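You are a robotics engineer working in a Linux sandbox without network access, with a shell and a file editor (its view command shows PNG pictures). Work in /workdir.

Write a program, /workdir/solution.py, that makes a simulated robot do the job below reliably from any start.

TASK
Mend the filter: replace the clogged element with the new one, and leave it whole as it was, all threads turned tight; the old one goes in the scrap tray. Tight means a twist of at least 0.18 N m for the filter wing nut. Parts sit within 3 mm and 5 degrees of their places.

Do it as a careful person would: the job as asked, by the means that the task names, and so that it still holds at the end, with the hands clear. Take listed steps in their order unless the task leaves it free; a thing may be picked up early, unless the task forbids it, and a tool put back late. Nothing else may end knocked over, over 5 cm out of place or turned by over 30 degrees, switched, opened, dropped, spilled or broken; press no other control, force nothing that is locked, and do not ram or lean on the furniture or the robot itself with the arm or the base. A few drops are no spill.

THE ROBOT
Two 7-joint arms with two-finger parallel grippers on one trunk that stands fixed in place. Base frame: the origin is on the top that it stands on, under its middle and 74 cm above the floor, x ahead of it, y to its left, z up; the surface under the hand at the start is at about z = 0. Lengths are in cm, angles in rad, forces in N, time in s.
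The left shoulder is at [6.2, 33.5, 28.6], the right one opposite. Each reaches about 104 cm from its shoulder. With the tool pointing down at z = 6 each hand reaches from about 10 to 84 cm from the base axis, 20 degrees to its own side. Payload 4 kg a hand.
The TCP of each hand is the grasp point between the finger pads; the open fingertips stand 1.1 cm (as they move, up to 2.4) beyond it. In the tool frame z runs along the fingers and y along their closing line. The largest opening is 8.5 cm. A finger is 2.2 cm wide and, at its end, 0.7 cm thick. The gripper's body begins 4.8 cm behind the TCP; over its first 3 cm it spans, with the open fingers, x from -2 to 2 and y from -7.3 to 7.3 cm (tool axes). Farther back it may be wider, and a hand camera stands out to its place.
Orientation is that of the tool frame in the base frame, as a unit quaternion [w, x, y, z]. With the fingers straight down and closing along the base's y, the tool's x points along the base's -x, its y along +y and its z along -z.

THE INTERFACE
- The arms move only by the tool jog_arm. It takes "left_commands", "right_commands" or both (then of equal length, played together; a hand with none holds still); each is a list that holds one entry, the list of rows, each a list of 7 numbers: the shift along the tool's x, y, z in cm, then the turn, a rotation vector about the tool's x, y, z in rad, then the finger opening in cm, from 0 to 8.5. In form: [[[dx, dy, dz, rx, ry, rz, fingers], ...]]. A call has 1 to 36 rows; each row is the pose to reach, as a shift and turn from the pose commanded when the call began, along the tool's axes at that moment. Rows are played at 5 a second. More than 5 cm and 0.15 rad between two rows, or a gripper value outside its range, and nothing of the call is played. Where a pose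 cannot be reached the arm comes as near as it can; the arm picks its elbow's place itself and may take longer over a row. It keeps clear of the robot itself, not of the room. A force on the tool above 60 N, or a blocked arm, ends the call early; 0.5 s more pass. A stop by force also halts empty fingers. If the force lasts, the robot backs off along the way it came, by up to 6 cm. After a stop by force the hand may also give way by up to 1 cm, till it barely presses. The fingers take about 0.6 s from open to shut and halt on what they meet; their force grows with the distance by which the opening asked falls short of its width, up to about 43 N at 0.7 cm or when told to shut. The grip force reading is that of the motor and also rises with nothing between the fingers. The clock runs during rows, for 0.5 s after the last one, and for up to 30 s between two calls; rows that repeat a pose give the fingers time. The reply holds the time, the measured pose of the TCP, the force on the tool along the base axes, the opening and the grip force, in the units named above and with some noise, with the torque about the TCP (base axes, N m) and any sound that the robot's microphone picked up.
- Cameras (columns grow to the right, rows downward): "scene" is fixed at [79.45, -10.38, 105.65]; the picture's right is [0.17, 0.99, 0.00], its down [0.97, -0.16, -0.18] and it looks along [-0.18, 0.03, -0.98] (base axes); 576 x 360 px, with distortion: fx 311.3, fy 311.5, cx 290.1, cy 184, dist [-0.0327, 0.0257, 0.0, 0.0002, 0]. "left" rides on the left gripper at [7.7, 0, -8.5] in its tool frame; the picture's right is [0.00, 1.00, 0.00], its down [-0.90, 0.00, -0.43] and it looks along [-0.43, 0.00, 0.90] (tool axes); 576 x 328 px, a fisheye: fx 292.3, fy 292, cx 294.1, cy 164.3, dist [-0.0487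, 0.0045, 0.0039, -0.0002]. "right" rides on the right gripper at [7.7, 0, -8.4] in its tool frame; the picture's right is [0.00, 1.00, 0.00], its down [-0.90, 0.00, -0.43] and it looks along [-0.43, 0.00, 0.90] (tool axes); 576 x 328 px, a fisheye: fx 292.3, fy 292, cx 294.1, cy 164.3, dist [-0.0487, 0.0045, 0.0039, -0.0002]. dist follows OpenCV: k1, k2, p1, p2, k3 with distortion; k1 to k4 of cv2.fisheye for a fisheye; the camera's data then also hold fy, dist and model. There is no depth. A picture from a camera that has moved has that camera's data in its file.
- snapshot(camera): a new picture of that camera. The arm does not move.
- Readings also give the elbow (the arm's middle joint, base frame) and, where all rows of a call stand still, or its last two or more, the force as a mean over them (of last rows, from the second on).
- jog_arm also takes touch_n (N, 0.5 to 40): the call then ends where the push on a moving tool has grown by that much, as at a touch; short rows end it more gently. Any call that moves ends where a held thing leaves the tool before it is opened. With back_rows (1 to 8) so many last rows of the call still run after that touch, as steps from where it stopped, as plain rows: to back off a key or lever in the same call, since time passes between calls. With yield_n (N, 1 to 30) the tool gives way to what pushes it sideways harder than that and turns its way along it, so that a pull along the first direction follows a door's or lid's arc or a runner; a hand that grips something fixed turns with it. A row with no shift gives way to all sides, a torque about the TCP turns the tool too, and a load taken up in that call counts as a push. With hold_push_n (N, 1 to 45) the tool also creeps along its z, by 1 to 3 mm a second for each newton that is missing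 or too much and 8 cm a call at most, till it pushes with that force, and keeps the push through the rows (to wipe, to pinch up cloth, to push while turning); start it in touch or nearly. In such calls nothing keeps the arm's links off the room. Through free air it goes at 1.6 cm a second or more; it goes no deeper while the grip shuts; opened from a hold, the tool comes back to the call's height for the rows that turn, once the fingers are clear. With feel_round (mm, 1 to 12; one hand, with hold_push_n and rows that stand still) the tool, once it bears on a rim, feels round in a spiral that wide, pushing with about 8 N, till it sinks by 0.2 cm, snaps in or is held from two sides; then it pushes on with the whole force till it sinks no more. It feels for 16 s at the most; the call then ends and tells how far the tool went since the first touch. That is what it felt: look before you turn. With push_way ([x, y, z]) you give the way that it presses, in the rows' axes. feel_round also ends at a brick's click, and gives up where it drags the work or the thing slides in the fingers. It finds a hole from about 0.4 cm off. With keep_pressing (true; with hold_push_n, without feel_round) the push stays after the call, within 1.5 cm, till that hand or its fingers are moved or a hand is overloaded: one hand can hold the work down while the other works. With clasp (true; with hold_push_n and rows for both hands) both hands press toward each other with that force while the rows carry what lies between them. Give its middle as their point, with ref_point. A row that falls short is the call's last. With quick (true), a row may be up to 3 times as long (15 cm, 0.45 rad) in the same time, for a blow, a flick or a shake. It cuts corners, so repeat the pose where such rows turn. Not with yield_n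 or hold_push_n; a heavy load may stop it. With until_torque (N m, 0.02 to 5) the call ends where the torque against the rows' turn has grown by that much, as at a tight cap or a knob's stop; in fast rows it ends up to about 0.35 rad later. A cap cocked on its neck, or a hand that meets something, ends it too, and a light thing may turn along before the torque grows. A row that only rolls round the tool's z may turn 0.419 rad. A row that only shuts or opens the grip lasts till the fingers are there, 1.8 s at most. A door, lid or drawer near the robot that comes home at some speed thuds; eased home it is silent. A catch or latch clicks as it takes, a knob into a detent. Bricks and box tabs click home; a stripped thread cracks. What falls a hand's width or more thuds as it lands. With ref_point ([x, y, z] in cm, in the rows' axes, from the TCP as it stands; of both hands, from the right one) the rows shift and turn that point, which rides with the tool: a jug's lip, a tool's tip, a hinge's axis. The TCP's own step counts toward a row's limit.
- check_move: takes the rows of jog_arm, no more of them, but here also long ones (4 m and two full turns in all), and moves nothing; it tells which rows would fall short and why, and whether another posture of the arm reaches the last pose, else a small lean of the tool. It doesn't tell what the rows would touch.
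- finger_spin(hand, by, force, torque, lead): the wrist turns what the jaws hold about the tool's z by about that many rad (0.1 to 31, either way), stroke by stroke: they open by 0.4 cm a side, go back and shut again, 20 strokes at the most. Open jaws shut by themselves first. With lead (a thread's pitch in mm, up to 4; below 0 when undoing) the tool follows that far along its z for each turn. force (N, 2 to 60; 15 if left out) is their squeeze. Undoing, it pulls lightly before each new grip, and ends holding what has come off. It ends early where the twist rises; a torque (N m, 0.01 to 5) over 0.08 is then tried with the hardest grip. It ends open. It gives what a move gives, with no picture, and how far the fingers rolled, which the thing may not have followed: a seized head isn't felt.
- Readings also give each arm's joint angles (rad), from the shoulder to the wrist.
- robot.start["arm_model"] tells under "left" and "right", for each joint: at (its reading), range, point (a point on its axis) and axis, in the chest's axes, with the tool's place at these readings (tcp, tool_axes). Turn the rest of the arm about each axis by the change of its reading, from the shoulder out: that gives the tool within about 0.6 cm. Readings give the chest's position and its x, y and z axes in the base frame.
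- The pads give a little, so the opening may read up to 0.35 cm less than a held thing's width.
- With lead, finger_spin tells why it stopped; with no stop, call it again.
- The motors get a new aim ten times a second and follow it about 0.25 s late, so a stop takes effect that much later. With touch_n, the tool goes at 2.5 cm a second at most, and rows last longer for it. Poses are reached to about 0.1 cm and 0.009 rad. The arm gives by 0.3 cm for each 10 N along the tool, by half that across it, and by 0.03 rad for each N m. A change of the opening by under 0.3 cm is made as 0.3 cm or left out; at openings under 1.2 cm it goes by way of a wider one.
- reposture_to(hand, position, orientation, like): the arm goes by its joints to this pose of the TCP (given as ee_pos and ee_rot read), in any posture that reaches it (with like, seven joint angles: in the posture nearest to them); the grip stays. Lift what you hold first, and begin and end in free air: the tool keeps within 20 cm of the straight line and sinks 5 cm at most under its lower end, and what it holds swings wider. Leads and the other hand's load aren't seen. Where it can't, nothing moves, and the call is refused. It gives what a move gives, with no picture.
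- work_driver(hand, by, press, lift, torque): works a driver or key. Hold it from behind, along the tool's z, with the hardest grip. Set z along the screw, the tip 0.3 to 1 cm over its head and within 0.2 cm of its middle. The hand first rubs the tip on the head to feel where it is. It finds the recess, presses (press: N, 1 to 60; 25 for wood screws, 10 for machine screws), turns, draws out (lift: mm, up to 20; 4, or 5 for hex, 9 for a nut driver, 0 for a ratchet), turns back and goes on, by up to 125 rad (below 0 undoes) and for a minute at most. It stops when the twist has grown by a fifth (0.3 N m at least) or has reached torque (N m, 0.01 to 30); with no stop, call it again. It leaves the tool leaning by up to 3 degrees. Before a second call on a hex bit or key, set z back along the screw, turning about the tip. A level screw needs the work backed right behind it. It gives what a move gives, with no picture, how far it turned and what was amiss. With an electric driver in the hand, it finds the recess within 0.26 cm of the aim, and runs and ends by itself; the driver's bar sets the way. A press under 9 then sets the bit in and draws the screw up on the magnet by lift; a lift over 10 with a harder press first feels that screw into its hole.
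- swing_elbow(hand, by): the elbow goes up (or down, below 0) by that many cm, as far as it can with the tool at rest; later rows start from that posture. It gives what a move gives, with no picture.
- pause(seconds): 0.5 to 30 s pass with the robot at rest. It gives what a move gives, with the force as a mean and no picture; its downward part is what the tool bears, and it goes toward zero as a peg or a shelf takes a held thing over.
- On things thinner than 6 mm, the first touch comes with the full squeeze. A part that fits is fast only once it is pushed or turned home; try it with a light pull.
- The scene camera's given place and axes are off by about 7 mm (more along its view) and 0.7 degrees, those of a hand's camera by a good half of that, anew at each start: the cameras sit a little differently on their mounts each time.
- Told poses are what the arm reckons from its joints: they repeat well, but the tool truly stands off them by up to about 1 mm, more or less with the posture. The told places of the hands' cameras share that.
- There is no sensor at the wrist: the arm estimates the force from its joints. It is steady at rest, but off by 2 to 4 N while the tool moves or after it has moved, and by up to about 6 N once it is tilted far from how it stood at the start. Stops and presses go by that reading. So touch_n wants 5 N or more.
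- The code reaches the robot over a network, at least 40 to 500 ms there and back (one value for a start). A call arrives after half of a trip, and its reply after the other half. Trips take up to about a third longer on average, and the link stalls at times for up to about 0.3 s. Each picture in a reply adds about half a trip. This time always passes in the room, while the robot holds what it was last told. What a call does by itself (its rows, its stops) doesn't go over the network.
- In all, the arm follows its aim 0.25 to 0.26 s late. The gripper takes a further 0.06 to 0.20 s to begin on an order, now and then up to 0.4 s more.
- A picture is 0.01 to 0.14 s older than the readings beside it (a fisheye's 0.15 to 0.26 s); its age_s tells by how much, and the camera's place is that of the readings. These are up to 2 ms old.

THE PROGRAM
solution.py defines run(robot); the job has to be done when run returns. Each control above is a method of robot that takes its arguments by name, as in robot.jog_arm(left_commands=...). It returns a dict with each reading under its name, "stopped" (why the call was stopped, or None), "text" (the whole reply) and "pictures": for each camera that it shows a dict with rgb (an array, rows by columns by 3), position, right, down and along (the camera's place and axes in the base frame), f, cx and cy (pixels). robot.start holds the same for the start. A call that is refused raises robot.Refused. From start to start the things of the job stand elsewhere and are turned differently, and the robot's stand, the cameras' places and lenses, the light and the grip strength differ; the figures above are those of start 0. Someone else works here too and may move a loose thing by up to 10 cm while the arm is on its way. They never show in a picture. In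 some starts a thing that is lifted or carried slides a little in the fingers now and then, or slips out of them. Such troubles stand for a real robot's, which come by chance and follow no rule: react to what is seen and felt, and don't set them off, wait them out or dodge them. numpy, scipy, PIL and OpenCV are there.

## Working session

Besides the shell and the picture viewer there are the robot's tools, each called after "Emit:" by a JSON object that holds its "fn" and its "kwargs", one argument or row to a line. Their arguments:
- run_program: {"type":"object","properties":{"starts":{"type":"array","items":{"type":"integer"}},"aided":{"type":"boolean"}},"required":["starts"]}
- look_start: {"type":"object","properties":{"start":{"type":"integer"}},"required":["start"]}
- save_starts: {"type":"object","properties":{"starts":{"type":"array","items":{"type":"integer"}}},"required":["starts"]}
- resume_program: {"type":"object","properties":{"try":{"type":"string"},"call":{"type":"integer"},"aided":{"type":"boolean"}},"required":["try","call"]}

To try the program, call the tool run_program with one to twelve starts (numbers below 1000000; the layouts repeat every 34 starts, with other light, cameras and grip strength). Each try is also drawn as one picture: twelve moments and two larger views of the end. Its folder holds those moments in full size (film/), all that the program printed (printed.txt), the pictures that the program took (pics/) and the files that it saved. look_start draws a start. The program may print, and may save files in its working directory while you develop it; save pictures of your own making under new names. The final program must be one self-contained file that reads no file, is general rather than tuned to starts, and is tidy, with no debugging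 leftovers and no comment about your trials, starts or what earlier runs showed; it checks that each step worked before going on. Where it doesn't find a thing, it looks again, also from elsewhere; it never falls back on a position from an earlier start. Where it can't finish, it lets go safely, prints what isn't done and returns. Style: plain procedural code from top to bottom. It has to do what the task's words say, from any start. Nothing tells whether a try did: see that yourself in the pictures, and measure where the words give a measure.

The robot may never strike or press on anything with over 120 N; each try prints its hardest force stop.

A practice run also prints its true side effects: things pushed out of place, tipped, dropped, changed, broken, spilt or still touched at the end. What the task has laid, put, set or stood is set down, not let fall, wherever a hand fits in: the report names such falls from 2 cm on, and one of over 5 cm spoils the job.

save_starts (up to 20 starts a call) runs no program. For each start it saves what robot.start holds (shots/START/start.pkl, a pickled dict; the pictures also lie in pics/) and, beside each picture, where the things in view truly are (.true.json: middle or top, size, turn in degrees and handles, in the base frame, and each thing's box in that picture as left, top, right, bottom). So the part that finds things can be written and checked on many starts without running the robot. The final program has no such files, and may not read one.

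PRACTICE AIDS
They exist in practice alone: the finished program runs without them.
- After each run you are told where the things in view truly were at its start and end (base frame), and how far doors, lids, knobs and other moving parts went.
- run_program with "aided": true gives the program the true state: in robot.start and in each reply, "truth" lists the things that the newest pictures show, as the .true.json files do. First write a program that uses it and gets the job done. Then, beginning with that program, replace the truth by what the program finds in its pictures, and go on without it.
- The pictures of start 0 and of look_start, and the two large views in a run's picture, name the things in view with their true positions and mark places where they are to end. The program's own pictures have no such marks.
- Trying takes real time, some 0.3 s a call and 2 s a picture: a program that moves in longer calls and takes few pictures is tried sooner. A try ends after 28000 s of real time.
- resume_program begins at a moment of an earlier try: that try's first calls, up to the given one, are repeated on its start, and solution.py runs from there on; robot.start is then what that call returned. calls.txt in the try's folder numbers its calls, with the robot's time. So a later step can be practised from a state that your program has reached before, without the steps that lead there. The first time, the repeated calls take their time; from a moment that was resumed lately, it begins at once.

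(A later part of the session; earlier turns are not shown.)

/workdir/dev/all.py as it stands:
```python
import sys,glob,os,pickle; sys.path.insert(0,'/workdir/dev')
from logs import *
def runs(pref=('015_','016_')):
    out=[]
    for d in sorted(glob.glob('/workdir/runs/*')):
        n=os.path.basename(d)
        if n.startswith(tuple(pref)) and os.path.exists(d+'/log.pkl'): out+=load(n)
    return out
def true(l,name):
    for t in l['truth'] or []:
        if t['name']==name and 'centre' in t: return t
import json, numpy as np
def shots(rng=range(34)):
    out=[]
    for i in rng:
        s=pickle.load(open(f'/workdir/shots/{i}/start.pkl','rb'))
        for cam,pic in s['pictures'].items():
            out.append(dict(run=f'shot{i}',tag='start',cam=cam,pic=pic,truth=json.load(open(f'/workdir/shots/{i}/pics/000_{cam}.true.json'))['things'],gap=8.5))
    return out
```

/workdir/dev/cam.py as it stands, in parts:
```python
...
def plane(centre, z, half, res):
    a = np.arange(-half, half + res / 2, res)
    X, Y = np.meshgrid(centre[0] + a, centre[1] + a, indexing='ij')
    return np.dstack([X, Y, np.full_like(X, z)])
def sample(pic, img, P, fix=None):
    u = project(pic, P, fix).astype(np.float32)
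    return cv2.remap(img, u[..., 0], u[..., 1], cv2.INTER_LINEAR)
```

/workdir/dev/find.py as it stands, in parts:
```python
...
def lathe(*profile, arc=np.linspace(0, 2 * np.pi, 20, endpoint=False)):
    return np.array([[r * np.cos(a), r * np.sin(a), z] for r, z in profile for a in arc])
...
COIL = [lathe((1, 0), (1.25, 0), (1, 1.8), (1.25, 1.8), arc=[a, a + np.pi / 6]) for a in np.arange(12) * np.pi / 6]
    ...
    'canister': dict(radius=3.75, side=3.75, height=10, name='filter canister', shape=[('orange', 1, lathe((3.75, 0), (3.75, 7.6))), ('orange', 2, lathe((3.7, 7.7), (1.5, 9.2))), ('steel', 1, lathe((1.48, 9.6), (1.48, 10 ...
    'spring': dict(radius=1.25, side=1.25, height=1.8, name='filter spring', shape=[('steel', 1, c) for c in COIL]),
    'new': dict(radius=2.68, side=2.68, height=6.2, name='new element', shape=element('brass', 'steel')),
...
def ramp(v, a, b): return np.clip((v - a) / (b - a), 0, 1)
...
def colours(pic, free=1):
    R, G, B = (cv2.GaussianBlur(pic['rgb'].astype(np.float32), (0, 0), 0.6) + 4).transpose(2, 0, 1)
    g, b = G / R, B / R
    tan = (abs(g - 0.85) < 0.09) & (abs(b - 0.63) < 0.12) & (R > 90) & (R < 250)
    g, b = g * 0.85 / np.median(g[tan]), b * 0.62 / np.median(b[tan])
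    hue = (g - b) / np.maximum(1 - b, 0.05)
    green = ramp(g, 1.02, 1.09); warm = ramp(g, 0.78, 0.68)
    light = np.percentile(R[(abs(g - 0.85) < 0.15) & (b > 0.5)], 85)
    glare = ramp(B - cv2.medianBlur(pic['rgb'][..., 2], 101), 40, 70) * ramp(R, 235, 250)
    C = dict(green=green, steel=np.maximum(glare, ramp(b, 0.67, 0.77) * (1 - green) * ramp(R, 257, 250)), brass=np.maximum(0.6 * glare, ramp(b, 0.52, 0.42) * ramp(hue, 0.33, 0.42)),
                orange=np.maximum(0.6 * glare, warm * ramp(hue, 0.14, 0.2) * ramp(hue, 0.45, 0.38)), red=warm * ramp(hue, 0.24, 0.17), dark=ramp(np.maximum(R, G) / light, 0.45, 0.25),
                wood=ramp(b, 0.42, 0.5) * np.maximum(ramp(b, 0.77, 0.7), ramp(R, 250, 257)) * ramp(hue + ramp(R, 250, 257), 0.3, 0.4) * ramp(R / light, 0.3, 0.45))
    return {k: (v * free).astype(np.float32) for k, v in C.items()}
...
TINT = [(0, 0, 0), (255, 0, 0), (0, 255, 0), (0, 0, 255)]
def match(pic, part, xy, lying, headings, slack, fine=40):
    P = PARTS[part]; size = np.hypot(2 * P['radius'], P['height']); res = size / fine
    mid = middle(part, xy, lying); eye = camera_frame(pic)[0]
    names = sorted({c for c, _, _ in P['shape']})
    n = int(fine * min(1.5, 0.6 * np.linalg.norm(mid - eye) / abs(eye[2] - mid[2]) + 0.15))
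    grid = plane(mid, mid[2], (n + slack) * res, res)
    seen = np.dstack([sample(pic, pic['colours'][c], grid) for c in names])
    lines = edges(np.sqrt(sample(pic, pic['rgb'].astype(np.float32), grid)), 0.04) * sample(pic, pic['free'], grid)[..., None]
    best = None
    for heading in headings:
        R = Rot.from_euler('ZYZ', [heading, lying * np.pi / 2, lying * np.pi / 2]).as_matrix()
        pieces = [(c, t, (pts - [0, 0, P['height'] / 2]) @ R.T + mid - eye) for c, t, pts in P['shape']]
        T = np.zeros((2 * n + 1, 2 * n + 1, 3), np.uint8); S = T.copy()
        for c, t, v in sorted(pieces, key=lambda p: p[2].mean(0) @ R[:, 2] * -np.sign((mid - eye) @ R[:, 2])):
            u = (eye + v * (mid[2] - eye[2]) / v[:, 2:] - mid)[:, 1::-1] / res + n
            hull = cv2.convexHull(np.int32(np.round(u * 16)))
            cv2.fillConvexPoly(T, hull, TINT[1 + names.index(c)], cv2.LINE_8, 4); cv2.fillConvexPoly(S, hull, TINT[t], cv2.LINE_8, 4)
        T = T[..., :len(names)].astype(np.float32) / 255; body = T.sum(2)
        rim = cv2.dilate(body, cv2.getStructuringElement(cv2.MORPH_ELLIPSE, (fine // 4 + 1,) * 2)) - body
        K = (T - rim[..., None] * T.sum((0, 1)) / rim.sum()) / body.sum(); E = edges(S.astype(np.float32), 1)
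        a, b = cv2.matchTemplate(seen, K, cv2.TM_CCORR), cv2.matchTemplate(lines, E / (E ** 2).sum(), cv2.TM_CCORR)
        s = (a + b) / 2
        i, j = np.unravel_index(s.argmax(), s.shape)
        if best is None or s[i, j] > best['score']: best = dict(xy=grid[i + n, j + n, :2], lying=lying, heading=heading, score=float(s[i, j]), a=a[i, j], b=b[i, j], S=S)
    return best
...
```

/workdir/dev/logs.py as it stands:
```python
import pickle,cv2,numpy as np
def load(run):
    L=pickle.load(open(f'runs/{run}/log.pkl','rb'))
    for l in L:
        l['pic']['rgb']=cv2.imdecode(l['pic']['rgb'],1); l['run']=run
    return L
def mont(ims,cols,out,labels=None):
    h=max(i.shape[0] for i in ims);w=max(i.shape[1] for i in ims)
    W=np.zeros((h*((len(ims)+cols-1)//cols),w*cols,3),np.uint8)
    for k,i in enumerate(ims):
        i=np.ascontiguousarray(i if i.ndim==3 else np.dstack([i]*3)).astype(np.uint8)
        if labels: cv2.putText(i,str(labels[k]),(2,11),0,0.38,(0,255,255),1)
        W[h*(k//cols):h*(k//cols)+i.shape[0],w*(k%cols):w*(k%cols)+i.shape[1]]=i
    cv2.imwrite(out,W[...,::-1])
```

View /workdir/dev/a.png

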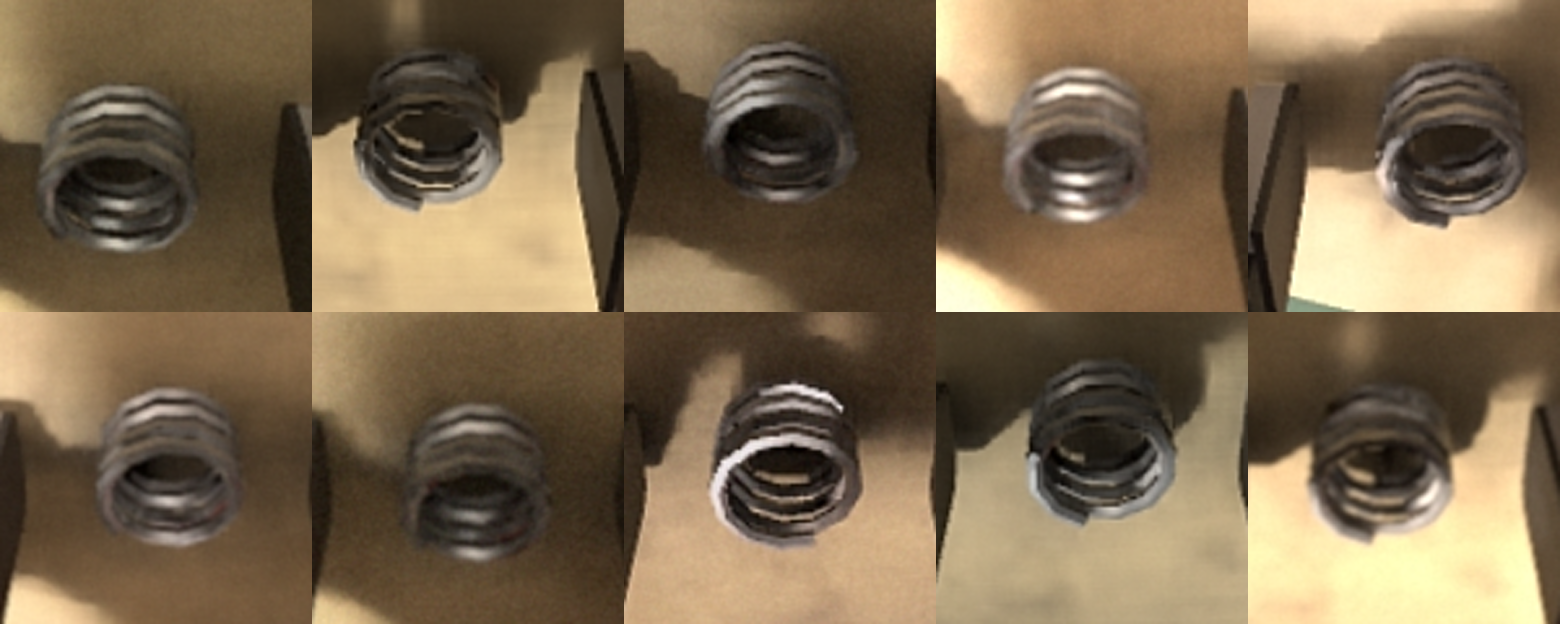

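```bash
cd /workdir; python - <<'E'
s=open('dev/find.py').read()
s=s.replace("shape=[('steel', 1, c) for c in COIL])","wire=0.3, shape=[('steel', 1 + i % 2, lathe((1.1, 0.15 + 0.5 * i))) for i in range(4)])")
s=s.replace("""            cv2.fillConvexPoly(T, hull, TINT[1 + names.index(c)], cv2.LINE_8, 4); cv2.fillConvexPoly(S, hull, TINT[t], cv2.LINE_8, 4)
""","""            for img, tint in ((T, 1 + names.index(c)), (S, t)):
                if 'wire' in P: cv2.polylines(img, [hull], True, TINT[tint], round(P['wire'] / res), cv2.LINE_8, 4)
                else: cv2.fillConvexPoly(img, hull, TINT[tint], cv2.LINE_8, 4)
""")
s=s.replace("K = (T - rim[..., None]","K = (T - 1.6 * rim[..., None]")
s=s.replace("rim = cv2.dilate(body, cv2.getStructuringElement(cv2.MORPH_ELLIPSE, (fine // 4 + 1,) * 2)) - body","away = cv2.distanceTransform(np.uint8(body == 0), cv2.DIST_L2, 3); rim = np.float32((away > fine / 30) & (away < fine / 6))")
s=s.replace("glare = ramp(B - cv2.medianBlur(pic['rgb'][..., 2], 101), 40, 70) * ramp(R, 235, 250)","glare = ramp(cv2.morphologyEx(B, cv2.MORPH_TOPHAT, np.ones((21, 21))), 25, 55) * ramp(R, 235, 250) * ramp(b, 0.7, 0.8)")
s=s.replace("orange=np.maximum(0.6 * glare, warm * ramp(hue, 0.14, 0.2) * ramp(hue, 0.45, 0.38))","orange=warm * ramp(hue, 0.14, 0.2) * ramp(hue, 0.45, 0.38)")
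s=s.replace("warm = ramp(g, 0.78, 0.68)","warm = ramp(g, 0.8, 0.72)")
open('dev/find.py','w').write(s)
E
python /tmp/t.py
```

```text
   016_start2 over nut [0.28 0.25 0.32 0.17 0.2  0.15 0.33 0.54 0.12] 0.49s
   016_start20 over nut [0.41 0.41 0.41 0.21 0.3  0.12 0.37 0.56 0.17] 0.38s
   016_start30 over nut [0.31 0.28 0.34 0.17 0.17 0.17 0.31 0.48 0.15] 0.27s
over nut 12 min [0.28 0.25 0.32] med [0.51 0.55 0.45 0.25 0.4  0.14 0.34 0.52 0.15] max [0.33 0.47 0.19 0.39 0.64 0.24]
near nut 13 min [0.48 0.6  0.35] med [0.66 0.76 0.45 0.27 0.45 0.11 0.29 0.41 0.18] max [0.33 0.54 0.16 0.39 0.6  0.35]
fallen nut 3 min [0.56 0.67 0.38] med [0.6  0.81 0.45 0.25 0.39 0.11 0.34 0.44 0.17] max [0.32 0.46 0.17 0.36 0.54 0.24]
   016_start2 over spring [0.28 0.3  0.25 0.2  0.31 0.08 0.2  0.31 0.09] 0.69s
over spring 13 min [0.28 0.3  0.25] med [0.48 0.65 0.32 0.23 0.39 0.09 0.16 0.18 0.14] max [0.27 0.47 0.11 0.36 0.46 0.35]
   016_start32 near spring [0.4  0.52 0.29 0.33 0.5  0.16 0.3  0.39 0.21] 0.83s
   016_start8 near spring [0.44 0.6  0.28 0.34 0.45 0.23 0.43 0.64 0.23] 0.87s
near spring 13 min [0.36 0.48 0.24] med [0.44 0.6  0.28 0.33 0.5  0.18 0.18 0.21 0.16] max [0.38 0.57 0.23 0.43 0.64 0.4 ]
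over canister 13 min [0.5  0.52 0.46] med [0.67 0.78 0.53 0.41 0.48 0.35 0.25 0.24 0.27] max [0.47 0.61 0.4  0.46 0.58 0.34]
   016_start30 near canister [0.46 0.47 0.45 0.39 0.44 0.35 0.39 0.43 0.34] 0.73s
near canister 13 min [0.41 0.34 0.43] med [0.64 0.74 0.53 0.44 0.56 0.3  0.39 0.48 0.27] max [0.49 0.69 0.35 0.49 0.69 0.39]
fallen canister 1 min [0.69 0.84 0.53] med [0.69 0.84 0.53 0.44 0.54 0.34 0.16 0.03 0.29] max [0.44 0.54 0.34 0.16 0.03 0.29]
over new 22 min [0.62 0.63 0.49] med [0.77 0.9  0.66 0.19 0.06 0.3  0.17 0.07 0.23] max [0.32 0.36 0.38 0.21 0.34 0.4 ]
near new 23 min [0.41 0.3  0.45] med [0.65 0.73 0.57 0.17 0.08 0.27 0.18 0.14 0.2 ] max [0.23 0.18 0.36 0.24 0.37 0.42]
```

```bash
cd /workdir; for r in 016_start2 016_start22 016_start26 016_start30 016_start6 016_start8; do echo $r; grep -E '^pull' runs/$r/out.txt; grep -E '^stroke' runs/$r/out.txt | awk '{printf "%s ",$3}'; echo; grep -E '^step' runs/$r/out.txt | awk '{printf "%s/%s ",$3,$4}'; echo; grep twist runs/$r/out.txt | tr '\n' ' '; echo; done; grep -h '^down' runs/016_start2/out.txt | cut -c1-60; cat > /tmp/v.py <<'E'
import sys; sys.path.insert(0,'dev')
from all import *
from find import *
L=pickle.load(open('/tmp/L.pkl','rb'))
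ims=[];lab=[]
l=[l for l in L if l['tag']=='stack bare' and l['run']=='016_start27'][0]
l2=[l for l in L if l['tag']=='near new' and l['run']=='016_start26' and l['cam']=='left'][0]
l3=[l for l in L if l['tag']=='over spring' and l['run']=='016_start30'][0]
for l in (l,l3):
  b=true(l,'oil filter base'); a=np.radians(b['yaw']); 
  for z in (1.5,2.7,4.5):
    P=plane([0,0],z,14,0.05); Q=P.copy(); Q[...,:2]=b['centre'][:2]+P[...,:2]@np.array([[np.cos(a),np.sin(a)],[-np.sin(a),np.cos(a)]])
    im=sample(l['pic'],l['pic']['rgb'],Q)
    for x in range(0,561,40):
        for y in range(0,561,40): cv2.circle(im,(x,y),1,(0,0,255),-1)
    ims.append(im); lab.append(z)
mont(ims,3,'dev/a.png',lab)
E
python /tmp/v.py
```

```text
016_start2
pull 18.7 18.63 0.010000000000001563 3.6 -6.1
-0.11 -0.06 -0.13 -0.02 0.14 -0.08 -0.09 -0.09 -0.23 -0.12 
0.0/1.67 -0.05/1.67 -0.06/1.67 -0.14/1.67 -0.09/1.67 -0.04/1.67 0.05/1.67 -0.08/1.67 -0.03/1.67 0.07/1.67 0.15/1.67 0.3/1.67 0.36/1.67 0.39/1.71 0.57/1.77 0.56/1.8 0.74/1.8 
held twist 0.56 released twist -0.01 
016_start22
pull 18.75 18.67 0.0 4.8 -3.7
0.03 0.06 -0.03 -0.07 0.04 -0.03 -0.01 0.08 -0.05 0.04 
0.09/1.67 0.01/1.67 -0.01/1.67 -0.03/1.67 0.16/1.67 -0.01/1.67 0.07/1.67 0.01/1.67 0.09/1.67 0.06/1.67 0.18/1.67 0.23/1.67 0.41/1.67 0.71/1.67 0.67/1.73 0.62/1.73 0.98/1.76 
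held twist 0.72 released twist 0.16 
016_start26
pull 18.74 18.66 0.010000000000001563 3.5 -7.1
0.08 0.08 0.18 0.07 0.09 0.04 0.07 0.02 0.05 0.14 
0.13/1.69 0.03/1.69 0.11/1.69 -0.03/1.69 0.02/1.69 0.04/1.69 0.08/1.69 0.14/1.69 0.12/1.69 0.2/1.69 0.26/1.69 0.34/1.69 0.42/1.69 0.54/1.73 0.71/1.73 0.87/1.76 
held twist 0.69 released twist -0.06 
016_start30
pull 18.74 18.63 0.0 2.7 -7.4
-0.01 0.09 0.05 0.03 0.08 0.09 0.02 0.04 0.05 0.07 
0.08/1.67 0.13/1.67 0.26/1.67 0.2/1.67 0.24/1.67 0.17/1.67 0.25/1.67 0.19/1.67 0.15/1.67 0.25/1.67 0.32/1.67 0.28/1.67 0.49/1.67 0.53/1.67 0.54/1.73 0.7/1.76 0.86/1.81 1.23/1.81 
held twist 0.88 released twist 0.12 
016_start6
pull 18.76 18.68 0.0 4.6 -6.7
0.11 0.03 0.02 -0.02 -0.02 0.29 0.08 -0.32 0.08 -0.21 
0.08/1.68 -0.02/1.68 -0.05/1.68 -0.21/1.68 -0.15/1.68 -0.03/1.68 -0.02/1.68 0.08/1.68 0.2/1.68 0.27/1.68 0.1/1.68 0.14/1.68 0.17/1.68 0.28/1.72 0.45/1.75 0.51/1.82 0.97/1.85 
held twist 0.76 released twist 0.21 
016_start8
pull 18.73 18.71 0.00999999999999801 3.7 -5.9
-0.02 0.14 -0.07 -0.03 0.09 0.16 0.02 0.08 0.23 0.04 
0.05/1.63 0.09/1.63 -0.02/1.63 -0.03/1.63 0.05/1.63 0.01/1.63 0.13/1.63 -0.05/1.63 0.15/1.67 0.24/1.67 0.27/1.67 0.38/1.67 0.4/1.67 0.29/1.71 0.62/1.71 0.78/1.75 
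held twist 0.74 released twist -0.02 
down 0.03 nut t 191.1 tcp [63.52  8.03  4.08] gap 1.67 rel [
down 0.00 canister t 222.1 tcp [ 45.49 -17.05  12.6 ] gap 2.
down -0.01 spring t 252.4 tcp [63.54 22.03  4.04] gap 2.45 r
down 0.03 old t 285.5 tcp [48.44 16.52  8.23] gap 5.39 rel [
down 0.01 new t 334.2 tcp [45.52  1.02  7.81] gap 5.39 rel [
down 0.03 new t 377.2 tcp [56.5  -7.   11.83] gap 5.36 rel [
down 0.01 spring t 409.7 tcp [56.52 -7.02 14.26] gap 2.45 re
down 0.01 canister t 441.2 tcp [56.51 -6.99 16.61] gap 2.94 
down 0.00 nut t 471.4 tcp [56.48 -7.01 18.7 ] gap 1.67 rel [
```

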